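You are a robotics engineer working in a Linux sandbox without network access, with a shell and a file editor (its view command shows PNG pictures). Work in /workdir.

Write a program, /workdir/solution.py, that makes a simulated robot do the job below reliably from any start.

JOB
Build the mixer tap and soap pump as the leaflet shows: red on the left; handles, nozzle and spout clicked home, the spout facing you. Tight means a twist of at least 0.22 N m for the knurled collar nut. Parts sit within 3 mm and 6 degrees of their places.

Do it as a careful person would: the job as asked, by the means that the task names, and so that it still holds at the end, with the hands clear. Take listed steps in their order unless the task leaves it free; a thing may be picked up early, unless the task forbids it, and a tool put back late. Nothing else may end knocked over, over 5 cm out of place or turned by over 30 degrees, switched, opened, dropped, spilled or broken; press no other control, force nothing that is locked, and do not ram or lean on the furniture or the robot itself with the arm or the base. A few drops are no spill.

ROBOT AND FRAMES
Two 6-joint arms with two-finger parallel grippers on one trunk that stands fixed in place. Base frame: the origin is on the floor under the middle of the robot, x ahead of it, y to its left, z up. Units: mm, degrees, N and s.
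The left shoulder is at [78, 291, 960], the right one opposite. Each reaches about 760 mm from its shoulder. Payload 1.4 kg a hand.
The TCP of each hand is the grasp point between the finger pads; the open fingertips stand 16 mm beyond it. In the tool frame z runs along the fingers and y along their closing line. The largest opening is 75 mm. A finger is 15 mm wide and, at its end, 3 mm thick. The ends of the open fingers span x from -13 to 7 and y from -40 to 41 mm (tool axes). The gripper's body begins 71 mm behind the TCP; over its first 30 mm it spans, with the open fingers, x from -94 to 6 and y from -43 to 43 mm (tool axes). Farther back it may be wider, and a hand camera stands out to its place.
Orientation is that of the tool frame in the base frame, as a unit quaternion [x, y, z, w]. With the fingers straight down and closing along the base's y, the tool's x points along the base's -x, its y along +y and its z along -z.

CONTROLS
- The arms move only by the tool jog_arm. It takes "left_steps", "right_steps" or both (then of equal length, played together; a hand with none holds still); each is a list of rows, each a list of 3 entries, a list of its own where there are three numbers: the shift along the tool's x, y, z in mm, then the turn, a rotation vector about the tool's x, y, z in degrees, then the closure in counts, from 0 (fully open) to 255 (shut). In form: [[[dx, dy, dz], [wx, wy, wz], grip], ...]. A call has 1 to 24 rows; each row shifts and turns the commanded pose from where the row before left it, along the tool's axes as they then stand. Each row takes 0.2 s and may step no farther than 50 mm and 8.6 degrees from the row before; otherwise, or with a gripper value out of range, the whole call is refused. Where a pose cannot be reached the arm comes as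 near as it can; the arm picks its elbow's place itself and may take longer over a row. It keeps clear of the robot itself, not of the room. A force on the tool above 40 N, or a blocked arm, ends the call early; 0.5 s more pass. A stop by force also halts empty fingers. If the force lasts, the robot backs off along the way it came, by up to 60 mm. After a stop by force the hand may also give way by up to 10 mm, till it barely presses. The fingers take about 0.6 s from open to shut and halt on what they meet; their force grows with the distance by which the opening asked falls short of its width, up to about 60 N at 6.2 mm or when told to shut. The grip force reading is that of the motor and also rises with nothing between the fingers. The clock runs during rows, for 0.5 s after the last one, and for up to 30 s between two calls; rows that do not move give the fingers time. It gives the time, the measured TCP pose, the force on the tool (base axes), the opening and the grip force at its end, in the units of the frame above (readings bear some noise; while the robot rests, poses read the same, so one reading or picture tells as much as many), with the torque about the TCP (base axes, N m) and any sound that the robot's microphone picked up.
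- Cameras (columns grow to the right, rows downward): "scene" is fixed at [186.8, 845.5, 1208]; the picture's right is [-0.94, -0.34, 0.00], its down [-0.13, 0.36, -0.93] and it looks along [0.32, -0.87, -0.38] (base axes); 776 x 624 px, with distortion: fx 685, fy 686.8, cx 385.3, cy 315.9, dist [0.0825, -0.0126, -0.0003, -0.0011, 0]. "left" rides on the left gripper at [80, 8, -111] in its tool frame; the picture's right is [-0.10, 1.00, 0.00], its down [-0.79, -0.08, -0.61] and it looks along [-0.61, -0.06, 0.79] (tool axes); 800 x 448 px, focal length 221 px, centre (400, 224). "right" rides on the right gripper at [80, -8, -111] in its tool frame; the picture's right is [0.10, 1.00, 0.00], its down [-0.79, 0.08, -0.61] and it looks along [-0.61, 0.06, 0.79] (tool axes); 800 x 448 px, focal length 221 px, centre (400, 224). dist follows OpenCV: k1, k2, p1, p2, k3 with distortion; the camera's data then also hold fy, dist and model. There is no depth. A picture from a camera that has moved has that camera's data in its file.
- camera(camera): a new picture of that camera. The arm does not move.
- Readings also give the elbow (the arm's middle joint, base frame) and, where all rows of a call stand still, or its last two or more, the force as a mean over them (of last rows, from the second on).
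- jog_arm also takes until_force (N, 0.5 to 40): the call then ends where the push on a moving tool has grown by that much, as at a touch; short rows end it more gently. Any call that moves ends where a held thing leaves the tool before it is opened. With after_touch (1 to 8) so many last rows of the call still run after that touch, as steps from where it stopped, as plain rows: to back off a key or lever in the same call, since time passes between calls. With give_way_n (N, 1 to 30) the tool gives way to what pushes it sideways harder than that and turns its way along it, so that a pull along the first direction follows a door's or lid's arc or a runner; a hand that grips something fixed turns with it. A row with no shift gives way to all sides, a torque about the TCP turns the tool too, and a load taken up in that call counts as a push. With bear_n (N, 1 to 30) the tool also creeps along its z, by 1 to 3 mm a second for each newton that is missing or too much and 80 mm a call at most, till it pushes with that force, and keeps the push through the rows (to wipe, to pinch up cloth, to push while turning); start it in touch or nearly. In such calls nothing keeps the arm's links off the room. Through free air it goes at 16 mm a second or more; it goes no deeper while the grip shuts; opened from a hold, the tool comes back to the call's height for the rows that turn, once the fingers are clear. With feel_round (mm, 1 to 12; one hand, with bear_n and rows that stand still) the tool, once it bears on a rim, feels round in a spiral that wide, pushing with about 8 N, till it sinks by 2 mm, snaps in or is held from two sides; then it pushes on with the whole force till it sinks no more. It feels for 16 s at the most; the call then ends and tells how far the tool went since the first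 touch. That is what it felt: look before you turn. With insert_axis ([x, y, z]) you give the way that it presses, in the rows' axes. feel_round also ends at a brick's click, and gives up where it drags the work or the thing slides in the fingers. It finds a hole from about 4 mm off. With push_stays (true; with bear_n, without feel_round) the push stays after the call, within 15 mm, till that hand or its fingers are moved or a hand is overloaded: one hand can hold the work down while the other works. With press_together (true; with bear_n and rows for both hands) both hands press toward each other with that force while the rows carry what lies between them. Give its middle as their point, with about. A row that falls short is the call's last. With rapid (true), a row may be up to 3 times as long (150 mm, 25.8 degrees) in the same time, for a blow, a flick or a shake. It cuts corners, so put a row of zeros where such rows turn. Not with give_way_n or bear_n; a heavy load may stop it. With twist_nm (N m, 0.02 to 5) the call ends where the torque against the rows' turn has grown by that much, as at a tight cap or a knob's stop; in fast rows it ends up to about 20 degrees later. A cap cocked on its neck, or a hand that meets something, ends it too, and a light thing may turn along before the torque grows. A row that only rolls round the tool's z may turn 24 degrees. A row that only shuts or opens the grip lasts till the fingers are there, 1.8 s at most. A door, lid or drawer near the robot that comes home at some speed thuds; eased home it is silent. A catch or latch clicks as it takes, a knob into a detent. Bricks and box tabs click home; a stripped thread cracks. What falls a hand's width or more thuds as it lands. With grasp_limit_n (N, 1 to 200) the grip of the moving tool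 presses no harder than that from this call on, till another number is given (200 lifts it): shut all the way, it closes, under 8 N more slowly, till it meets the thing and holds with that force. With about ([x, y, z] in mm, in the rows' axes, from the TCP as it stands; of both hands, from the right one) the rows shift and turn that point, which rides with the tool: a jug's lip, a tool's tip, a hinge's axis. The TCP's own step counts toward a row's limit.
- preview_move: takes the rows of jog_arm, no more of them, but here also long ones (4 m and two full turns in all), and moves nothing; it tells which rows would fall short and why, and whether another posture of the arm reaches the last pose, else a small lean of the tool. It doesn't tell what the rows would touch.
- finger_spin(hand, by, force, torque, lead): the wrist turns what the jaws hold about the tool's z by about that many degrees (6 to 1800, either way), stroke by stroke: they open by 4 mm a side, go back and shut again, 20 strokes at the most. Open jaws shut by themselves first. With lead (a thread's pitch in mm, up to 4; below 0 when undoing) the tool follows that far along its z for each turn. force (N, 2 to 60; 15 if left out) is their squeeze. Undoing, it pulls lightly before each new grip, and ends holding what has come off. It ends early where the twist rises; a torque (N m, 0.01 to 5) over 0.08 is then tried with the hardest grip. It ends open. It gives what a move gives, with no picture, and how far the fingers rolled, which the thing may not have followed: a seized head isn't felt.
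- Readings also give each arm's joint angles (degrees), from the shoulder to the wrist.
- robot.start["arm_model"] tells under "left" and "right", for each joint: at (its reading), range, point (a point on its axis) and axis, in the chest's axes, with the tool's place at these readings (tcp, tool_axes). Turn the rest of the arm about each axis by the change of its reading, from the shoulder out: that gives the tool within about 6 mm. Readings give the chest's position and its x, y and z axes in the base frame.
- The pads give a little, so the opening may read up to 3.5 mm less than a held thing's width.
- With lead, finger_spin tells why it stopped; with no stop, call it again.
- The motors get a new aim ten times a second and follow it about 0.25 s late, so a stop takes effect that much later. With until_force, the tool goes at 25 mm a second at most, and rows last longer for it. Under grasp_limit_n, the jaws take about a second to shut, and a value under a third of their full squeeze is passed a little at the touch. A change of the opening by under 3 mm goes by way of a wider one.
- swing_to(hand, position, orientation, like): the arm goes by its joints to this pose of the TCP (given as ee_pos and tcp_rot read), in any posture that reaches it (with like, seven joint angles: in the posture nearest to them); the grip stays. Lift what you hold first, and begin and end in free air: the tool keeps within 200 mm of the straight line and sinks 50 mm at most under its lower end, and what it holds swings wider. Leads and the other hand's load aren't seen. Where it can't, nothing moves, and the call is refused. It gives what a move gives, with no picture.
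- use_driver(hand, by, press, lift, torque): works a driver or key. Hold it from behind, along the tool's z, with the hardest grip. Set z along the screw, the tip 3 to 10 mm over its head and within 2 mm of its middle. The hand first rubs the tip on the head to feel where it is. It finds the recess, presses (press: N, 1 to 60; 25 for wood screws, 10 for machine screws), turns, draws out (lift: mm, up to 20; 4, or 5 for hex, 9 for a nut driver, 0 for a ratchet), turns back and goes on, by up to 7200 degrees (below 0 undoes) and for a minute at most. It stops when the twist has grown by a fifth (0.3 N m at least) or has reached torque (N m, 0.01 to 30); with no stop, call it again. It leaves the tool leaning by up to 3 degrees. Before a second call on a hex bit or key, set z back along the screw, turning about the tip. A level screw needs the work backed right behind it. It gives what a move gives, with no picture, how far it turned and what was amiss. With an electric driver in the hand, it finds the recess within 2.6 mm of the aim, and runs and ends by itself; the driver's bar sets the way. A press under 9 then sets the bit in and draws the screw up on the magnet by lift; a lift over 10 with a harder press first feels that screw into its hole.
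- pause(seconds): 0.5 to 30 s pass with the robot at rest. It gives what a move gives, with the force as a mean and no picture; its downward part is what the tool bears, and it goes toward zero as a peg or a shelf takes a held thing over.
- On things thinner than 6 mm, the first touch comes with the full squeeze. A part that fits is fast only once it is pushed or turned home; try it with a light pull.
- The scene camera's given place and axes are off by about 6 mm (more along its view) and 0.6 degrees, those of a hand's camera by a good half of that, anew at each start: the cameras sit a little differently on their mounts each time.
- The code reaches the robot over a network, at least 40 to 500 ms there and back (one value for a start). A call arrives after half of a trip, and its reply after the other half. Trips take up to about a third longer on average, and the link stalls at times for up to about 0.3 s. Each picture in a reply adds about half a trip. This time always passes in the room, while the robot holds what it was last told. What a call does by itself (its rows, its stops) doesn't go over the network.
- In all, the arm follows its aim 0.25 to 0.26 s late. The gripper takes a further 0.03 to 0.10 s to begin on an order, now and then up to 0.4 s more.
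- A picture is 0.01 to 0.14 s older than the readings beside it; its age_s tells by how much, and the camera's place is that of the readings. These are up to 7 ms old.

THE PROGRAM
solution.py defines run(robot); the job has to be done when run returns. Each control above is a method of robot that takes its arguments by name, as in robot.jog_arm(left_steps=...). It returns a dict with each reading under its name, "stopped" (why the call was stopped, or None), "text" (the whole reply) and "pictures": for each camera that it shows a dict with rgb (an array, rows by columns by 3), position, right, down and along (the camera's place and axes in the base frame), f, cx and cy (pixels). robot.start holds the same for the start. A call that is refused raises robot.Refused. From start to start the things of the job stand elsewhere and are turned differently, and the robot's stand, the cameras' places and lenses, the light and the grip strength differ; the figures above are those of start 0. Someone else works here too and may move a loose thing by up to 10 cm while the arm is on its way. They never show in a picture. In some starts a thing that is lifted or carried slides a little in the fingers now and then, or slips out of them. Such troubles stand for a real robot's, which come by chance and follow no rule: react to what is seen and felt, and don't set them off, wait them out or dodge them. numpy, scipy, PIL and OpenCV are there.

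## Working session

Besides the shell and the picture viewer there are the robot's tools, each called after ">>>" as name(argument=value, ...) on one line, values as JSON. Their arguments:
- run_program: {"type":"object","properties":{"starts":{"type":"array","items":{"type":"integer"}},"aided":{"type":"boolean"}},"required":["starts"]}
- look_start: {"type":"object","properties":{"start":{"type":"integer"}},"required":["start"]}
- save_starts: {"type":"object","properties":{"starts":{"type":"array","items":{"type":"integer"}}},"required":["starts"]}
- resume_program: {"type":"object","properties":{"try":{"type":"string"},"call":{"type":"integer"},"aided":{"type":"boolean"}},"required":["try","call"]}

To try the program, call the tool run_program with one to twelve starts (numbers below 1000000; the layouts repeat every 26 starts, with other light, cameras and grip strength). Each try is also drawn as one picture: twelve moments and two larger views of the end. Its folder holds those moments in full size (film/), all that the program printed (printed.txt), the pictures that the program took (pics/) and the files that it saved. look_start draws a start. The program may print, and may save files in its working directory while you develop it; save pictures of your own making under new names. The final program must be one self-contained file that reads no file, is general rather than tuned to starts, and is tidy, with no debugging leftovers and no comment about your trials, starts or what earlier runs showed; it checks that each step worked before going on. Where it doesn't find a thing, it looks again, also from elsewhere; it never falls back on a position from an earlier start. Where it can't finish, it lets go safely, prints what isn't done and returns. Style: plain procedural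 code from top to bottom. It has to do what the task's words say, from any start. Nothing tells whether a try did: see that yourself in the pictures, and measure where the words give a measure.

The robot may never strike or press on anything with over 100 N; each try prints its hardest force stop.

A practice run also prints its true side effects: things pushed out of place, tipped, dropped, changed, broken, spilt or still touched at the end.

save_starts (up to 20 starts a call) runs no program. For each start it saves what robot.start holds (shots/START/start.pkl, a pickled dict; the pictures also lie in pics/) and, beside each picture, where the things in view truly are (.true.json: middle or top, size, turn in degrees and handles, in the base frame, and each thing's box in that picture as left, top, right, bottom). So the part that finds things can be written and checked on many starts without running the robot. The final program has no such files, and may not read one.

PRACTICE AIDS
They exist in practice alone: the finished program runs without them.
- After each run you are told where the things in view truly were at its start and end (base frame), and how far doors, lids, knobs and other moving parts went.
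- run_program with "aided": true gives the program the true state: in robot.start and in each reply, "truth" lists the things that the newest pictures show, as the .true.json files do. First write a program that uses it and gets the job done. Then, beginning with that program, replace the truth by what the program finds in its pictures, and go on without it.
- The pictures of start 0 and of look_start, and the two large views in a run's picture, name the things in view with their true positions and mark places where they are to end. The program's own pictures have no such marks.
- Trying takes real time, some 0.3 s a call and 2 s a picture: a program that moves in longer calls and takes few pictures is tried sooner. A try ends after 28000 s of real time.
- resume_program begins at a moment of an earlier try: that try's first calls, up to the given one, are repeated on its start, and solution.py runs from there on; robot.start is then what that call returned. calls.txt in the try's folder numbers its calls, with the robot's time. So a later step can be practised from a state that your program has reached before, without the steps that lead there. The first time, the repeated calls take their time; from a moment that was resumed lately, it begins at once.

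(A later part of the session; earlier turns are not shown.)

```bash
cd /workdir/dev; cat src/g_find.py; cat src/dbg.py
```

```text
# ---------------------------------------------------------------- finding the parts

# What parts may lie on: two corners, the height, and how much brightness counts beside colour to tell them from it.
MAT, DECK = ((-270, -555), (260, 430), TABLE, 0.0), ((-58, -213), (58, 123), 0.0, 0.3)


def cells_of(surface, step):
    (x0, y0), (x1, y1), level, _ = surface
    xs, ys = np.arange(x0, x1 + 1, step), np.arange(y0, y1 + 1, step)
    return grid(xs, ys, [level]).reshape(len(xs), len(ys), 3)


def chroma(rgb):
    """How much redder and bluer than green pixels are, and how bright, as logarithms."""
    red, green, blue = np.moveaxis(np.log(rgb + np.float32(10)), -1, 0)
    return np.stack([red - green, blue - green, green], -1)


def brassiness(colours):
    return np.mean(colours[..., 0] - colours[..., 1] > 0.75, -1)


def screened(view, surface, clouds):
    """The view with the clouds masked and with its signs: 1 where something lies on the surface, -1 where it is bare."""
    above = [cloud for cloud in clouds if cloud[:, 2].max() > surface[2] + 1]
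    colours = chroma(view['rgb']) * np.float32([1, 1, surface[3]])
    view = masked(view, view['mask'] | stencil(view['camera'], above + view['other_arm'], 2))
    cells = cells_of(surface, 5)
    uv = project(view['camera'], cells)
    shown = ~pixel(view['mask'], uv)
    core = shown & np.all(np.abs(cells - cells.mean((0, 1))) <= np.ptp(cells, axis=(0, 1)) * 0.38, 2)
    view['signs'] = np.zeros(SIZE[::-1], np.float16)
    if core.sum() > 30:
        odd = np.linalg.norm(colours - np.median(pixel(colours, uv[core]), 0), axis=2) / 0.27
        bare = ndimage.binary_opening(shown & (pixel(odd, uv) < 0.4), np.ones((3, 3)))
        if bare.any():
            view['signs'][:] = np.clip(4 * odd - 2, -1, 1) * (stencil(view['camera'], [cells[bare]]) & ~view['mask'])
    return view


def nearness(view, points):
    """How much a view tells about each point: 1 at best, 0 where it is hidden or far."""
    far = np.linalg.norm(points - view['camera'][:3, 3], axis=-1)
    return np.minimum(1, (250 / far) ** 2) * (far < 480) * ~pixel(view['mask'], project(view['camera'], points))


def spots_on(surface, views):
    """The patches of a surface over which screened views show something, each as its cells with a margin."""
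    cells = cells_of(surface, 3)
    taken = np.zeros(cells.shape[:2], bool)
    for height in (6, 13, 21):
        points, total, weight = cells + Z * height, 0, 0.1
        for view in views:
            signs, share = pixel(view['signs'], project(view['camera'], points)), nearness(view, points)
            total, weight = total + share * signs, weight + share * (signs != 0)
        taken |= total > 0.4 * weight
    labels, count = ndimage.label(ndimage.binary_dilation(ndimage.binary_opening(taken, np.ones((3, 3))), iterations=2))
    return [cells[labels == label] for label in range(1, count + 1)]


def filling(view, part, T, shifts):
    """For each shift of the part: how well its silhouette is filled in a screened view, with bare ground round it."""
    inside = stencil(view['camera'], clouds_at(part, T))
    rim = (cv2.dilate(inside.astype(np.uint8), np.ones((9, 9))) > cv2.dilate(inside.astype(np.uint8), np.ones((3, 3))))
    middle = apply(T, part['middle'])
    offsets, score = project(view['camera'], middle + shifts) - project(view['camera'], middle), 0
    for region, sign in ((inside, 0.5), (rim, -0.5)):
        uv = cv2.findNonZero(region.astype(np.uint8))
        if uv is not None:
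            uv = uv[np.arange(120) * 7919 % len(uv), 0]
            score = score + sign * pixel(view['signs'], uv + offsets[:, None]).mean(1, dtype=float)
    return score


def colours_of(view, part, T):
    """The chroma of the pixels that show the part."""
    return chroma(view['rgb'][stencil(view['camera'], clouds_at(part, T)) & ~view['mask']])


def note_tint(view, part):
    """Keeps the clearest sign so far of the part's colour mark: above 0 for red, below 0 for blue."""
    colours = colours_of(view, part, part['pose'])
    if len(colours) > 150:
        red, blue = (colours[:, :2] - STATE[view['hand']]['cast']).T
        tint = np.mean((red > 0.3) & (red + blue > 0.25)) - 3 * np.mean((blue > 0.15) & (blue - red > 0.35))
        part['tint'] = max(part['tint'], tint, key=abs)


def note_cast(views):
    """Learns a camera's colour cast from the grey deck."""
    cells = grid([-45, 45], np.arange(-140, 121, 10), [0])
    greys = []
    for view in views:
        uv = project(view['camera'], cells)
        greys += list(chroma(pixel(view['rgb'], uv))[~pixel(view['mask'], uv) & ~hidden(cells, view['camera'][:3, 3], TAP)])
    STATE[views[0]['hand']]['cast'] = np.median(greys, 0)[:2]


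def likeness(view, part, T):
    """How much a screened view looks like the part at this pose: by outline, silhouette, underside and metal."""
    score = match(view, body_of(part, T)) + 0.5 * np.sum(filling(view, part, T, np.zeros((1, 3))))
    if T[2, 2] < -0.99:
        score += 0.3 * (match(view, placed(shape(rims=part['shape']['rims'][:1]), T)) - 0.35)
    colours = colours_of(view, part, T)
    if len(colours) and part['kind'] not in ('rack', 'spout'):
        brass = brassiness(colours)
        score -= max(0, 0.6 - 2 * brass) if part['brass'] else brass
    return score


def best_views(views, points, count=3):
    """The views that tell most about some points, and their shares."""
    shares = np.array([nearness(view, points).mean() for view in views])
    best = [i for i in np.argsort(-shares)[:count] if shares[i] > 0.05]
    return [views[i] for i in best], shares[best] / (shares[best].sum() + 0.08)


def identify(views, cells, kind, tumbled):
    """For each rest of a kind of part, the score and the part that best explain a spot in screened views."""
    middle, part = cells.mean(0), new_part(kind, None)
    views, shares = best_views(views, cells + Z * 12)
    key = (kind, tumbled, len(cells) // 30, *np.round(middle / 4), *[id(view['rgb']) for view in views])
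    if key in STATE['identified']:
        return STATE['identified'][key]
    found = STATE['identified'][key] = []
    for axes in [axes for axes, _ in part['rests'] if views and (tumbled or axes[2, 2] > 0.999)]:
        starts = []
        for yaw in yaws_of(part, axes, 6 if kind in ('rack', 'spout') else 15):
            T = resting(part, turn(Z * yaw) @ axes, middle)
            scores = shares @ [sweep(view, body_of(part, T), pose(cells - middle), 1.3, 4.0)
                               + 0.5 * filling(view, part, T, cells - middle) for view in views]
            starts.append((scores.max(), shifted(T, cells[scores.argmax()] - middle)))
        T = max(starts, key=lambda start: start[0])[1]
        T = refine(views, part['shape'], T, pose(apply(T, part['middle'])),
                   [0.01, 0.01, 8 if len(starts) > 1 else 0.01, 4, 4, 0.01], (3, 2.5, 2), spacing=1.5)[0]
        found.append((shares @ [likeness(view, part, T) for view in views], new_part(kind, T)))
    return found


def in_hole(views, kind, poses):
    """The score and the part that best fit the views among poses in a hole of the rack or of the tap."""
    part, cover = new_part(kind, poses[0]), joined(assembly(), *map(body_of, loose('rack')))
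    top = np.vstack(clouds_at(part, poses[0]))[:, 2].max()
    views, shares = best_views(views, poses[0][:3, 3] * [1, 1, 0] + np.outer([(top + poses[0][2, 3]) / 2, top], Z), 5)
    shifts, options = pose(grid(*[np.arange(-3, 3.1, 1.5)] * 2, [0])), []
    for T in poses:
        shown = shares * [len(edge_samples(view, body_of(part, T), cover, 3.0)[0]) for view in views]
        scores = np.array([sweep(view, body_of(part, T), shifts, 0.7, 3.0, cover).max() for view in views])
        options.append((shown @ (scores - 0.15), 1.5 * shown @ scores / (shown.sum() + 2), T))
    _, score, T = max(options, key=lambda option: option[0])
    return score, dict(part, pose=T, in_hole=True)


def loose(kind):
    return [part for part in STATE['loose'] if part['kind'] == kind]


def lacking(kind):
    """How many parts of a kind are neither built in nor known to lie somewhere."""
    return KINDS[kind]['count'] - sum(part['kind'] == kind for part in STATE['loose'] + STATE['built'])


def forget(part, near):
    STATE['loose'] = [other for other in STATE['loose'] if other is not part]
    STATE['hint'] = near


def hunches(views, kinds, tumbled, seat):
    """What the views show where no known thing is: scores and parts, the best first."""
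    room, found = things(), []
    rivals = [kind for kind, k in KINDS.items() if loose('rack') and kind not in kinds + ['rack'] and not k['berth']
              and (loose(kind) or lacking(kind))]
    least, most = (1500, 4000) if kinds == ['rack'] else (300, 2500) if kinds == ['spout'] else (0, 900)
    for surface in (MAT, DECK) if tumbled else (MAT,):
        clear = [screened(view, surface, clouds_of(room)) for view in views]
        for cells in spots_on(surface, clear):
            if least < len(cells) < most:
                wanted = sum([identify(clear, cells, kind, tumbled) for kind in kinds], [])
                if any(score > 0.33 for score, _ in wanted):
                    others = sum([identify(clear, cells, kind, False) for kind in rivals], [])
                    score, part = max(wanted + others, key=lambda hunch: hunch[0])
                    if distances(np.vstack(clouds_at(part, part['pose'])), room).min() > -6:
                        found.append((score, part))
                        say('   hunch', len(cells), middle_of(found[-1][1]), *['%s/%.0f %.2f' % (p['kind'], np.degrees(np.arccos(np.clip(p['pose'][2, 2], -1, 1))), s) for s, p in sorted(wanted + others, key=lambda f: -f[0])[:3]])  #D
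    for kind in kinds:
        for rack in loose('rack') if KINDS[kind]['berth'] else ():
            yaws = yaws_of(KINDS[kind], np.eye(3), 4)
            found.append(in_hole(views, kind, rack['pose'] @ pose(KINDS[kind]['berth'], spin(Z, yaws) @ KINDS[kind]['lean'])))
            say('   berth', kind, round(found[-1][0], 2), heading_of(found[-1][1]['pose'][:3, 0]))  #D
        if seat is not None:
            found.append(in_hole(views, kind, seat))
            say('   seat', kind, round(found[-1][0], 2), found[-1][1]['pose'][2, 3])  #D
    return sorted([hunch for hunch in found if hunch[0] > 0.33], key=lambda hunch: -hunch[0])


def look_at(point, views=()):
    """A picture of a point by the hand that gets the best sight of it, from another side than the views; or None."""
    room, options = things(), []
    earlier = np.array([-Z] + [unit(view['camera'][:3, 3] - point) for view in views if nearness(view, point) > 0.4])
    around = point + np.vstack([grid([-14, 14], [-14, 14], [0]), Z * 8])
    for hand, side in SIDE.items():
        for off, tilt, far in grid([-85, -55, -28, 0, 28, 55, 85], [0, 15, 30, 45], [180, 220, 270, 340]):
            heading = outward(hand, point) + off
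            axes, sight = aim(heading, tilt), aim(heading, tilt + 14)[:, 2]
            T = pose(point - far * sight - axes @ STATE[hand]['mount'][:3, 3], axes)
            novelty = min(np.degrees(np.arccos(min(1, np.max(earlier @ -sight)))), 30)
            if T[2, 3] > TABLE + 75 and reachable(hand, T, 36):
                options.append((novelty / 3 - far / 20 - tilt / 8 - abs(off) / 25 + side * point[1] / 80, hand, T))
    best = (-np.inf, None, None)
    for score, hand, T in sorted(options, key=lambda option: -option[0]):
        if score > best[0] and clearance(hand, [T], 75, joined(room, STATE['unknown'])) > 28:
            score -= 14 * np.mean(hidden(around, (T @ STATE[hand]['mount'])[:3, 3], room))
            best = max(best, (score, hand, T), key=lambda option: option[0])
    _, hand, T = best
    if hand is None:
        return None
    go_home(OTHER[hand])
    travel(hand, T, width=75, grip=0, still=2)
    return look(hand)


def unseen_place(views, tried):
    """The place on the table or the deck round which most is left to be seen, near the last hint; or None."""
    cells = np.vstack([cells_of(surface, 30)[1:].reshape(-1, 3) for surface in (MAT, DECK)]) + Z * 12
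    cells, room = cells[(cells[:, 0] < 215) & (cells[:, 1] < 400)], things()
    cells = cells[~hidden(cells, Z * 1e5, room)]
    seen = sum(nearness(view, cells) * ~hidden(cells, view['camera'][:3, 3], room) for view in views)
    seen = seen + sum(np.linalg.norm(cells - point, axis=1) < 40 for point in tried)
    cells = cells[np.broadcast_to(seen, len(cells)) < 0.6]
    worth = 1 / (1 + np.sum((cells - STATE['hint'])[:, :2] ** 2, 1) / 100 ** 2)
    return cells[np.argmax(worth ** 0.5 * ((np.linalg.norm(cells[:, None] - cells, axis=2) < 100) @ worth))] if len(cells) else None


def room_for(kind, poses):
    """The room that a part may take up at any of these poses, however it is turned about the upright."""
    points = np.vstack(KINDS[kind]['clouds'])
    radius = np.hypot(points[:, 0], points[:, 1]).max()
    return rod([poses[0][:3, 3], poses[-1][:3, 3] + Z * points[:, 2].max()], [radius, radius])


def unknown_room(kinds, seat):
    """Where tall things that have not been found yet may stand."""
    if lacking('rack'):
        return box((-200, -600, TABLE), (200, 400, 160))
    berths = [room_for(kind, [loose('rack')[0]['pose'] @ pose(k['berth'])]) for kind, k in KINDS.items()
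              if k['berth'] and lacking(kind)]
    return joined(*berths, *[room_for(kind, seat) for kind in kinds if seat is not None])


def remember(part, views):
    STATE['loose'].append(part)
    for view in best_views(views, middle_of(part)[None])[0] if part['count'] > 1 else ():
        note_tint(view, part)
    say('FOUND', part['kind'], part['pose'][:3, 3], 'tilt %.0f yaw %.0f tint %.2f' % (np.degrees(np.arccos(np.clip(part['pose'][2, 2], -1, 1))), heading_of(part['pose'][:3, 0]), part['tint']))  #D


def search(kinds, views=(), tumbled=True, seat=None):
    """Looks round until no part of these kinds is lacking or everything has been seen. Gives the views.

    A hunch is looked at closely, up to twice, unless it is plain. A faint one is taken when nothing better turns up.
    """
    views, tried, STATE['identified'] = list(views), [], {}
    for _ in range(40):
        kinds = [kind for kind in kinds if lacking(kind)]
        target, faint, known, STATE['unknown'] = None, [], len(STATE['loose']), unknown_room(kinds, seat)
        for score, part in hunches(views, kinds, tumbled, seat) if views and kinds else ():
            middle = middle_of(part)
            looks = min(2, sum(np.linalg.norm((point - middle)[:2]) < 45 for point in tried))
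            plain = (0.6, 0.5, 0.45) if part['in_hole'] else (9, 0.7, 0.48) if tumbled else (0.62, 0.55, 0.48)
            score += 0.1 * (looks == 2 and np.linalg.norm((middle - STATE['hint'])[:2]) < 60)
            twins = [other for other in loose(part['kind']) if np.linalg.norm(middle_of(other) - middle) < 130]
            if not lacking(part['kind']):
                if part['kind'] not in kinds and score > 0.7 and len(twins) == 1:
                    twins[0]['pose'] = part['pose']
            elif score > plain[looks]:
                remember(part, views)
            elif part['kind'] in kinds and looks == 2:
                faint.append(part)
            elif part['kind'] in kinds and target is None:
                target = middle
        if len(STATE['loose']) > known:
            continue
        target = unseen_place(views, tried) if target is None and kinds else target
        if target is not None:
            say('LOOK', kinds, target)  #D
            tried.append(target)
            views += filter(None, [look_at(target, views)])
        elif faint:
            remember(faint[0], views)
        else:
            break
    return views


def locate(view, part, span):
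    """The pose of a loose part near where it is thought to be; None if it is hidden. Forgets a part that is not there."""
    T, steps, frame = part['pose'], np.arange(-span, span + 0.1), pose(middle_of(part))
    cover = joined(*map(body_of, loose('rack')), assembly(), FURNITURE)
    if len(edge_samples(view, body_of(part), cover, 2.0)[0]) < 30:
        return None
    yaws = np.arange(-12, 13, 3) if len(yaws_of(part, T, 15)) > 1 and not part['in_hole'] else [0]
    sixes = grid([0], [0], yaws, steps, steps, [0])
    scores = sweep(view, body_of(part), motions_in(frame, sixes), 1.0, 1.5, cover) - 0.002 * np.linalg.norm(sixes, axis=1)
    start = motions_in(frame, sixes[[scores.argmax()]])[0] @ T
    spread = [0.002, 0.002, 20 if len(yaws) > 1 else 0.002, 20, 20, 0.02]
    T = refine([view], part['shape'], start, frame, spread, (3, 2.5, 2, 2), cover, 1.0, expected=T)[0]
    score = match(view, body_of(part, T), cover)
    say('   locate', part['kind'], gap(frame, T @ inv(part['pose']) @ frame)[2:5], round(score, 2))  #D
    if score < 0.22:
        forget(part, frame[:3, 3])
        raise Unfinished(f"the {part['kind']} was not where it had been")
    if part['count'] > 1:
        sighted = dict(part, pose=T)
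        note_tint(view, sighted)
        part['tint'] = sighted['tint']
    return T


RESUME = ''  #D
def note(hand, options):  #D
    r = STATE['reply']; STATE['calls'] = STATE.get('calls', 0) + 1  #D
    STATE.setdefault('log', []).append(dict({k: v for k, v in r.items() if k != 'pictures'}, hand=hand, options=options, true=tool(hand), command=STATE[hand]['command'], call=STATE['calls']))  #D
    T = tool(hand); extra = [l for l in r['text'].split('\n') if not l.startswith(('time_s', 'left_', 'right_', 'chest', 'truth', 'left joints', 'right joints'))]  #D
    say(' ', STATE['calls'], hand[0], r['time_s'], T[:3, 3].round(1), 'h%.0f t%.1f' % (heading_of(T[:3, 1]) - 90, np.degrees(np.arccos(-T[2, 2]))), 'lag', gap(STATE[hand]['command'], read_pose(r, hand))[3:].round(1), 'F', r.get(hand + '_mean force', r[hand + '_force']), 'M', r[hand + '_moment'], 'w', r[hand + '_gripper_width'], r[hand + '_finger_force'], options or '', r['stopped'] or '', ' | '.join(extra)[:300])  #D
def keep(view, picture):  #D
    STATE['calls'] = STATE.get('calls', 0) + 1; view['call'] = STATE['calls']  #D
    STATE.setdefault('views', []).append(dict(call=STATE['calls'], tag=STATE.get('tag'), hand=view['hand'], joints=view['joints'], width=opening(view['hand']), camera=view['camera'], picture=dict(picture, rgb=None)))  #D
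def dump(name='state.pkl'):  #D
    pickle.dump({k: v for k, v in STATE.items() if k not in ('robot', 'grips') and (name == 'state.pkl' or k not in ('views', 'log'))} | {'reply': {k: v for k, v in STATE['reply'].items() if k != 'pictures'}, 'start_truth': STATE['robot'].start.get('truth')}, open(name, 'wb'))  #D
def say(*a, **k):  #D
    if 'robot' in STATE and hasattr(STATE['robot'], 'jog_arm'):  #D
        with open('log.txt', 'a') as f: print(*a, **k, file=f)  #D
    else: print(*a, **k)  #D
def resume(robot, path):  #D
    STATE.clear(); STATE.update(pickle.load(open(path, 'rb'))); STATE.update(robot=robot, views=[], log=[], grips={}); STATE.setdefault('shaken', []); [p.update(KINDS[p['kind']]) for p in STATE['loose'] + STATE['built']]; STATE['reply'] = robot.start  #D
def mark(name):  #D
def tell(name='handle'):  #D
    for t in STATE['reply'].get('truth', []):  #D
        if name in t['name'] and 'centre' in t: say('      TRUTH', t['name'], np.array(t['centre']) - [540, 15, 795], 'tilt', t.get('tilt'), 'yaw', t.get('yaw'))  #D
```

```bash
cd /workdir/dev; cat src/b_tparts.py src/b_shapes.py
```

```text
# ---------------------------------------------------------------- the parts

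CARTRIDGE = turned([(11.9, 0), (11.9, 23), (7.2, 23), (7.2, 38), (4.2, 38), (4.2, 51)],
                   [(11.9, 0), (11.9, 4), (11.9, 23), (7.2, 23), (7.2, 30), (7.2, 35.5), (7.2, 37.7), (4.0, 51)])
NUT = turned([(21.2, 0), (21.2, 13.3), (20.3, 14.2)],
             [(16.3, 0), (21.2, 0.3), (21.2, 13.3), (20.3, 14.2), (7.8, 14.2)])
SHROUD = turned([(24.4, 0), (24.4, 18.1), (17.3, 23.5), (8, 25.2)],
                [(22, 0), (24.4, 0), (24.4, 18.1), (17.3, 23.5), (8, 25.2)])
RING = turned([(21.1, 0), (21.1, 11.2), (19.7, 13.1)],
              [(17.6, 0), (21.1, 0), (21.1, 11.2), (19.7, 13.1), (10.6, 13.1)])
BUSH = turned([(12.2, 0), (12.2, 26), (17, 26), (17, 35)], [(10, 0), (12.2, 0.7), (17, 26), (17, 35), (11.1, 35)])
SPOKE = joined(rod([[x, 0, 16.8] for x in (11.8, 24.1, 27, 30.8, 32.7)], [4.7, 3.8, 6.1, 6.1, 3.3]),
               shape(rims=[[x, 0, 16.8, 1, 0, 0, 6.1] for x in (27, 30.8)]))
HANDLE = joined(turned([(11.8, 0), (11.8, 24.5), (10.4, 27.1)],
                       [(4.8, 0), (11.8, 0), (11.8, 24.5), (10.4, 27.1), (7.7, 27.5)]),
                *[placed(SPOKE, pose(axes=turn(Z * angle))) for angle in (0, 90, 180, 270)])
NOZZLE = joined(turned([(12.5, 0), (12.5, 21.7), (10.7, 24.1)], [(4.8, 0), (12.5, 0), (12.5, 21.7), (10.7, 24.1)]),
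                rod([[12.5, 0, 18.4], [47, 0, 18.4], [53, 0, 12.6]], [3, 3, 3]))
FLANGE = turned([(11.5, 0), (11.5, 22.8), (19.9, 22.8), (19.9, 29.4), (14.5, 29.4), (14.5, 44)],
                [(11.5, 0.5), (19.9, 22.8), (19.9, 29.4), (14.5, 31.6), (14.5, 44), (9.8, 44)])
PUMP = turned([(3.6, 0), (3.6, 12), (8, 17), (8, 52.6), (12.6, 52.6), (12.6, 63.4), (6.4, 63.4), (6.4, 67.9),
               (4.2, 67.9), (4.2, 79)], [(12.6, 52.6), (12.6, 63.4), (6.4, 64.5), (6.4, 67.9), (4.2, 79)])
ARCH = [[55.4 * (1 - np.cos(a)), 0, 151 + 55.4 * np.sin(a)] for a in np.radians(np.arange(0, 181, 15))]
SPOUT = joined(turned([(6.6, 2.8), (8.4, 5), (8.4, 45), (12.4, 45), (12.4, 49)],
                      [(6.6, 2.8), (8.4, 11.1), (8.4, 19), (12.4, 45), (12.4, 49)]),
               rod([[0, 0, 49], *ARCH, [110.8, 0, 140]], [8.9] * 15),
               placed(turned([(10.3, 126), (10.3, 140)], [(10.3, 126), (10.3, 140)]), pose(X * 110.8)))
RACK = joined(block((-98, -28, 8), (-42, 28, 30.8)), block((-28, -28, 8), (28, 28, 61)),
              block((46, -28, 8), (102, 28, 50.6)), box((-102, -32, 0), (106, 32, 8)), box((-15, -56, 0), (15, 56, 4)))

ANY = np.arange(0, 360, 10)


def hold(height, width, sides=ANY, ahead=0, play=18, merit=0, skew=0, depth=0):
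    """Where the pads can grip a part: how high, how far ahead of its axis, from which sides and with what play.

    Skew turns the hand off the line to the axis, and depth is how much farther than usual the fingers reach.
    """
    return dict(height=height, width=width, sides=sides, ahead=ahead, play=play, merit=merit, skew=skew, depth=depth)


def kind_of(s, middle, holds, rests, count=1, period=10, brass=False, lift=35, steepest=50, berth=None, lean=0):
    """What is known of a kind of part.

    The first hold is the one that leaves the part free to go into its seat, at a tilt of up to steepest.
    A rest is a way in which it can lie on the table (a turn from upright) and how far it may lean and still
    fall that way. It looks the same after a turn by period. Its berth is its place in the rack, where it has a lean.
    """
    return dict(shape=s, clouds=clouds_of(s), middle=Z * middle, holds=holds, count=count, period=period, brass=brass,
                rests=[(turn(vector), slack) for vector, slack in rests], lift=lift, steepest=steepest, berth=berth,
                lean=turn(Y * lean))


KNOB_HOLDS = [hold(16.8, 12.2, ANY[::9], ahead, 10, -6 - abs(skew) / 3, skew)
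              for ahead, skew in [(28.5, 0)] + [(-28.5, skew) for skew in (0, 15, -15, 30, -30)]]
FLAT_RESTS = [(Y * 0, 40), (Y * 90, 10), (Y * 180, 0)]
KINDS = {
    'cartridge': kind_of(CARTRIDGE, 14, [hold(35.5, 14.4), hold(12, 23.8, merit=-4)],
                         [(Y * 0, 20), (Y * 90, 20)], count=2, brass=True),
    'nut': kind_of(NUT, 7, [hold(9.5, 42.4), hold(4.7, 42.4)], FLAT_RESTS, count=2, brass=True),
    'shroud': kind_of(SHROUD, 16, [hold(11.5, 48.8)], FLAT_RESTS, count=2),
    'ring': kind_of(RING, 7, [hold(9.5, 42.2), hold(3.6, 42.2)], FLAT_RESTS),
    'bush': kind_of(BUSH, 22, [hold(33, 34), hold(10, 24.4, merit=-2)], [(Y * 0, 20), (Y * 80, 30), (Y * 180, 0)]),
    'handle': kind_of(HANDLE, 17, [hold(16.5, 65.4, ANY[::9]), *KNOB_HOLDS],
                      [(Y * 0, 85), (Y * 180, 0), ((X + Y) * 29, 0), ((X + Y) * 97, 0)], count=2, period=90),
    'nozzle': kind_of(NOZZLE, 13, [hold(12.5, 25), hold(5, 25, merit=-3)],
                      [(Y * 0, 30), ((90, 9, -9), 20), ((-90, 9, 9), 20), (Y * 180, 0)], period=360),
    'flange': kind_of(FLANGE, 26, [hold(39.5, 29), hold(10, 23, merit=-2)],
                      [(Y * 0, 10), (Y * 68.5, 20), (Y * 115, 10), (Y * 180, 0)], steepest=60, berth=(-70, 0, 8)),
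    'pump': kind_of(PUMP, 45, [hold(60.5, 25.2)], [(Y * 82, 20)], lift=70, steepest=65, berth=(0, 0, 8)),
    'spout': kind_of(SPOUT, 97, [hold(97, 17.8, play=26, depth=5)], [(X * 90, 10), (X * -90, 10)],
                     period=360, lift=62, steepest=70, berth=(74, 0, 6), lean=2),
    'rack': kind_of(RACK, 20, [], [(Y * 0, 0)], period=360),
}


def new_part(kind, T):
    return dict(KINDS[kind], kind=kind, pose=T, tint=0.0, in_hole=False)


def body_of(part, T=None):
    return placed(part['shape'], part['pose'] if T is None else T)


def clouds_at(part, T):
    return [apply(T, cloud) for cloud in part['clouds']]


def middle_of(part):
    return apply(part['pose'], part['middle'])


def resting(part, axes, spot):
    """The pose with these axes at which the part's middle is over a spot and its lowest point is level with it."""
    lowest = np.min(np.vstack(part['clouds']) @ axes[2])
    return pose(np.r_[spot[:2] - axes[:2] @ part['middle'], spot[2] - lowest], axes)


def yaws_of(part, axes, step):
    """The turns about the upright that make the part look different when it lies with these axes."""
    period = part['period'] if abs(axes[2, 2]) > 0.999 else 360
    return np.arange(0, period, step) if period > 10 else np.zeros(1)


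# ---------------------------------------------------------------- shapes
# A shape holds cones (end, radius, end, radius), rims (middle, axis, radius), straight edges (end, end)
# and boxes (the pose of the middle, with the half sizes in its last row).

def shape(cones=(), rims=(), edges=(), boxes=()):
    kinds = zip(('cones', 'rims', 'edges', 'boxes'), (cones, rims, edges, boxes), ((8,), (7,), (6,), (4, 4)))
    return {name: np.array(rows, float).reshape(-1, *size) for name, rows, size in kinds}


def joined(*shapes):
    return {name: np.concatenate([s[name] for s in (shape(),) + shapes]) for name in shape()}


def placed(s, T):
    cones, rims, edges, boxes = s['cones'], s['rims'], s['edges'], s['boxes'].copy()
    boxes[:, :3] = T[:3, :3] @ boxes[:, :3] + np.outer(T[:3, 3], [0, 0, 0, 1])
    return shape(np.c_[apply(T, cones[:, :3]), cones[:, 3], apply(T, cones[:, 4:7]), cones[:, 7]],
                 np.c_[apply(T, rims[:, :3]), rims[:, 3:6] @ T[:3, :3].T, rims[:, 6]],
                 np.c_[apply(T, edges[:, :3]), apply(T, edges[:, 3:])], boxes)


def turned(profile, rims=()):
    """A round shape about z from the (radius, z) corners of its outline and those of its visible rims."""
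    cones = [[0, 0, z0, r0, 0, 0, z1, r1] for (r0, z0), (r1, z1) in zip(profile, profile[1:]) if z1 > z0]
    return shape(cones, [[0, 0, z, 0, 0, 1, r] for r, z in rims])


def box(low, high):
    T = pose(np.add(low, high) / 2)
    T[3, :3] = np.subtract(high, low) / 2
    return shape(boxes=[T])


def block(low, high):
    """A box whose edges show."""
    corners = grid(*zip(low, high))
    edges = [np.r_[a, b] for i, a in enumerate(corners) for b in corners[:i] if np.sum(a != b) == 1]
    return joined(box(low, high), shape(edges=edges))


def rod(points, radii):
    return shape([np.r_[a, ra, b, rb] for a, ra, b, rb in zip(points, radii, points[1:], radii[1:])])


def pieces(s):
    """Each cone and box of a shape as a shape of its own, with points that span it."""
    angles = np.arange(16)[:, None] * np.pi / 8
    for cone in s['cones']:
        u = unit(np.cross(cone[4:7] - cone[:3], [0.6, 0.7, 0.3]))
        circle = np.cos(angles) * u + np.sin(angles) * unit(np.cross(cone[4:7] - cone[:3], u))
        yield shape(cones=[cone]), np.vstack([cone[:3] + cone[3] * circle, cone[4:7] + cone[7] * circle])
    for T in s['boxes']:
        yield shape(boxes=[T]), apply(T, grid(*[[-1, 1]] * 3) * T[3, :3])


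def clouds_of(s):
    return [cloud for _, cloud in pieces(s)]


def outline(s, eye, spacing):
    """Points on the edges and silhouettes of a shape as seen from eye, and the directions they run in."""
    a, ra, b, rb = s['cones'][:, :3], s['cones'][:, 3:4], s['cones'][:, 4:7], s['cones'][:, 7:]
    axis = unit(b - a)
    along = np.sum((eye - a) * axis, 1, keepdims=True)
    toward = eye - a - along * axis
    slope = (rb - ra) / np.linalg.norm(b - a, axis=1, keepdims=True)
    cosine = (ra + slope * along) / np.maximum(np.linalg.norm(toward, axis=1, keepdims=True), 1e-6)
    seen = np.abs(cosine[:, 0]) < 1
    sideways = np.cross(axis, unit(toward)) * np.sqrt(np.maximum(1 - cosine ** 2, 0))
    edges = [s['edges']]
    for out in (unit(toward) * cosine + sideways, unit(toward) * cosine - sideways):
        edges.append(np.c_[a + ra * out, b + rb * out][seen])
    edges = np.vstack(edges)
    run = edges[:, 3:] - edges[:, :3]
    i, part = spread_over(np.linalg.norm(run, axis=1) / spacing)
    points, directions = edges[i, :3] + part * run[i], unit(run[i])
    i, part = spread_over(2 * np.pi * s['rims'][:, 6] / spacing)
    rims = s['rims'][i]
    u = unit(np.cross(rims[:, 3:6], [0.6, 0.7, 0.3]))
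    v = np.cross(rims[:, 3:6], u)
    cos, sin = np.cos(2 * np.pi * part), np.sin(2 * np.pi * part)
    return (np.vstack([points, rims[:, :3] + rims[:, 6:] * (cos * u + sin * v)]),
            np.vstack([directions, cos * v - sin * u]))


def spread_over(amounts):
    """For so many samples per item: each sample's item and its fraction of the way along it."""
    counts = np.maximum(np.round(amounts), 1).astype(int)
    item = np.repeat(np.arange(len(counts)), counts)
    rank = np.arange(len(item)) - (np.cumsum(counts) - counts)[item]
    return item, ((rank + 0.5) / counts[item])[:, None]


def hidden(points, eye, s, skin=0.35):
    """Which points the shape hides from eye."""
    rays = eye - points
    covered = np.zeros(len(points), bool)
    for T in s['boxes']:
        start, way = apply(inv(T), points), rays @ T[:3, :3] + 1e-9
        u, v = (skin - T[3, :3] - start) / way, (T[3, :3] - skin - start) / way
        covered |= np.minimum(np.maximum(u, v).min(1), 1) > np.maximum(np.minimum(u, v).max(1), 0)
    for cone in s['cones']:
        length = np.linalg.norm(cone[4:7] - cone[:3])
        axis, slope = (cone[4:7] - cone[:3]) / length, (cone[7] - cone[3]) / length
        start = points - cone[:3]
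        height, climb = start @ axis, rays @ axis + 1e-9
        trim = min(skin, length / 3)
        u, v = (trim - height) / climb, (length - trim - height) / climb
        first, last = np.maximum(np.minimum(u, v), 0), np.minimum(np.maximum(u, v), 1)
        radius, growth = cone[3] - skin + slope * height, slope * climb
        qa = np.sum(rays * rays, 1) - climb ** 2 - growth ** 2
        qb = np.sum(start * rays, 1) - height * climb - radius * growth
        qc = np.sum(start * start, 1) - height ** 2 - radius ** 2
        t = np.array([first, last, np.clip(-qb / np.maximum(qa, 1e-9), first, last)])
        covered |= (last > first) & ((qa * t * t + 2 * qb * t + qc).min(0) < 0)
    return covered


def distances(points, s, reach=100.0):
    """How far each point is from the shape, up to reach; below 0 inside it."""
    layout, points = points.shape[:-1], points.reshape(-1, 3)
    nearest, squares = np.full(len(points), reach), np.einsum('ij,ij->i', points, points)

    def around(middle, size):
        return np.flatnonzero(squares - 2 * points @ middle < (size + reach) ** 2 - middle @ middle)

    for T in s['boxes']:
        near = around(T[:3, 3], np.linalg.norm(T[3, :3]))
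        out = np.abs(apply(inv(T), points[near])) - T[3, :3]
        found = np.linalg.norm(np.maximum(out, 0), axis=1) + np.minimum(out.max(1), 0)
        nearest[near] = np.minimum(nearest[near], found)
    for cone in s['cones']:
        length = np.linalg.norm(cone[4:7] - cone[:3])
        near = around((cone[:3] + cone[4:7]) / 2, np.hypot(length / 2, max(cone[3], cone[7])))
        if len(near):
            start = points[near] - cone[:3]
            height = start @ (cone[4:7] - cone[:3]) / length
            radius = cone[3] + (cone[7] - cone[3]) * np.clip(height / length, 0, 1)
            side = np.sqrt(np.maximum(np.sum(start * start, 1) - height ** 2, 0)) - radius
            end = np.maximum(-height, height - length)
            found = np.hypot(np.maximum(side, 0), np.maximum(end, 0)) + np.minimum(np.maximum(side, end), 0)
            nearest[near] = np.minimum(nearest[near], found)
    return nearest.reshape(layout)


TABLE = -65.0
VALVE = turned([(28.1, 0), (28.1, 1.5), (24.5, 1.5), (24.5, 50), (16.2, 50), (16.2, 61.4)],
               [(28.1, 1), (24.5, 50), (16.2, 61.4), (12.2, 61.4)])
TAP = joined(block((-60, -215, -25), (60, 125, 0)), placed(VALVE, pose((0, 75, 0))), placed(VALVE, pose((0, -75, 0))),
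             turned([(21, 10), (21, 62.2)], [(21, 62.2), (13.55, 62.2)]),
             shape(rims=[[0, -170, 0, 0, 0, 1, 12.1]]), box((-11, -75, 14), (11, 75, 36)))

# The left hand's visible finger edges in the tool's frame, when shut: finger, least opening, two ends.
FINGER_EDGES = np.array([
    [-1, 0, 6.3, -2.2, 15.2, 7.1, -6.6, -12.7], [-1, 0, 7.1, -6.6, -12.7, 6.4, -24.6, -53.4],
    [-1, 0, 6.4, -24.6, -53.4, 4.5, -25.8, -60.1], [-1, 0, 4.5, -25.8, -60.1, 5.0, -4.9, -60.5],
    [-1, 10, 5.6, 0.7, 15.7, 5.5, -3.7, -53.6], [-1, 15, -6.8, 0.3, 15.5, -44.0, -1.9, -23.9],
    [-1, 60, 4.5, -25.8, -60.1, -45.6, -23.6, -61.2], [-1, 60, 5.0, -4.9, -60.5, -16.0, -5.4, -60.1],
    [-1, 0, 6.3, -2.2, 15.2, 5.6, 0.7, 15.7], [1, 0, 6.3, 2.3, 15.2, 5.6, -0.7, 15.7],
    [1, 0, 6.3, 2.3, 15.2, 7.2, 6.7, -12.6], [1, 0, 7.2, 6.7, -12.6, 5.0, 22.1, -44.7],
    [1, 50, 4.6, 23.9, -49.5, 3.3, 24.8, -67.8], [1, 60, 3.3, 24.8, -67.8, -38.3, 25.2, -67.4],
    [1, 15, -6.8, -0.3, 15.5, -45.5, 1.6, -27.8], [1, 50, 5.9, -31.0, -62.3, 6.1, -13.7, -62.5],
    [1, 50, 2.8, -35.4, -66.7, 4.9, -35.0, -72.0]])
BODY = np.vstack([grid([-94, 7], [-46, 46], [-61, -101]), grid([-12], [-34, 34], [-130])])
# Cuts through a finger from its tip to its root: z, far x, thickness.
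FINGER_CUTS = np.array([[16, -7, 2.5], [9, -13, 3.5], [2, -20, 4.6], [-5, -26, 5.7], [-13, -34, 7], [-24, -44, 12],
                        [-35, -55, 17.5], [-47, -67, 23], [-60, -80, 26], [-72, -92, 26]])


def finger_shape(hand, width):
    rows = FINGER_EDGES[FINGER_EDGES[:, 1] <= width]
    ends = rows[:, 2:] + rows[:, :1] * width / 2 * np.r_[Y, Y]
    return shape(edges=ends * np.tile([1, SIDE[hand], 1], 2))


def finger_points(side, width, cuts=FINGER_CUTS, rough=True):
    return np.array([[x, side * (width / 2 + y), z] for z, far, thick in cuts
                     for x in np.linspace(7, far, 4 if rough or z < -30 else (21 - int(far)) // 7) for y in (0, thick)])


def finger_clouds(side, width):
    return [finger_points(side, width, cuts) for cuts in (FINGER_CUTS[:5], FINGER_CUTS[4:])]


def hand_balls(hand, width, rough=False):
    """The fingers, gripper body, wrist and camera as balls in the tool's frame: middles and radii."""
    fingers = np.vstack([finger_points(side, width, rough=rough) for side in (1, -1)])
    if rough:
        fingers = fingers.reshape(2, -1, 4, 2, 3)[:, [0, 2, 4, 5, 6, 7], ::3, 1].reshape(-1, 3)
    body = grid(np.linspace(-89, 1, 5 if rough else 8), np.linspace(-38, 38, 4 if rough else 7), [-77, -95])
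    body = body[(np.abs(body[:, 0] + 44) > 44) | (np.abs(body[:, 1]) > 37)]
    wrist = np.array([[-44, 0, -125], [-44, 0, -165], [-60, 0, -215]])
    camera = np.array([[88, 9 * SIDE[hand], -121], [55, 6 * SIDE[hand], -124], [20, 3 * SIDE[hand], -126]])
    radii = np.r_[np.zeros(len(fingers)), np.full(len(body), 7), 36, 45, 55, 23, 10, 10]
    return np.vstack([fingers, body, wrist, camera]), radii
```

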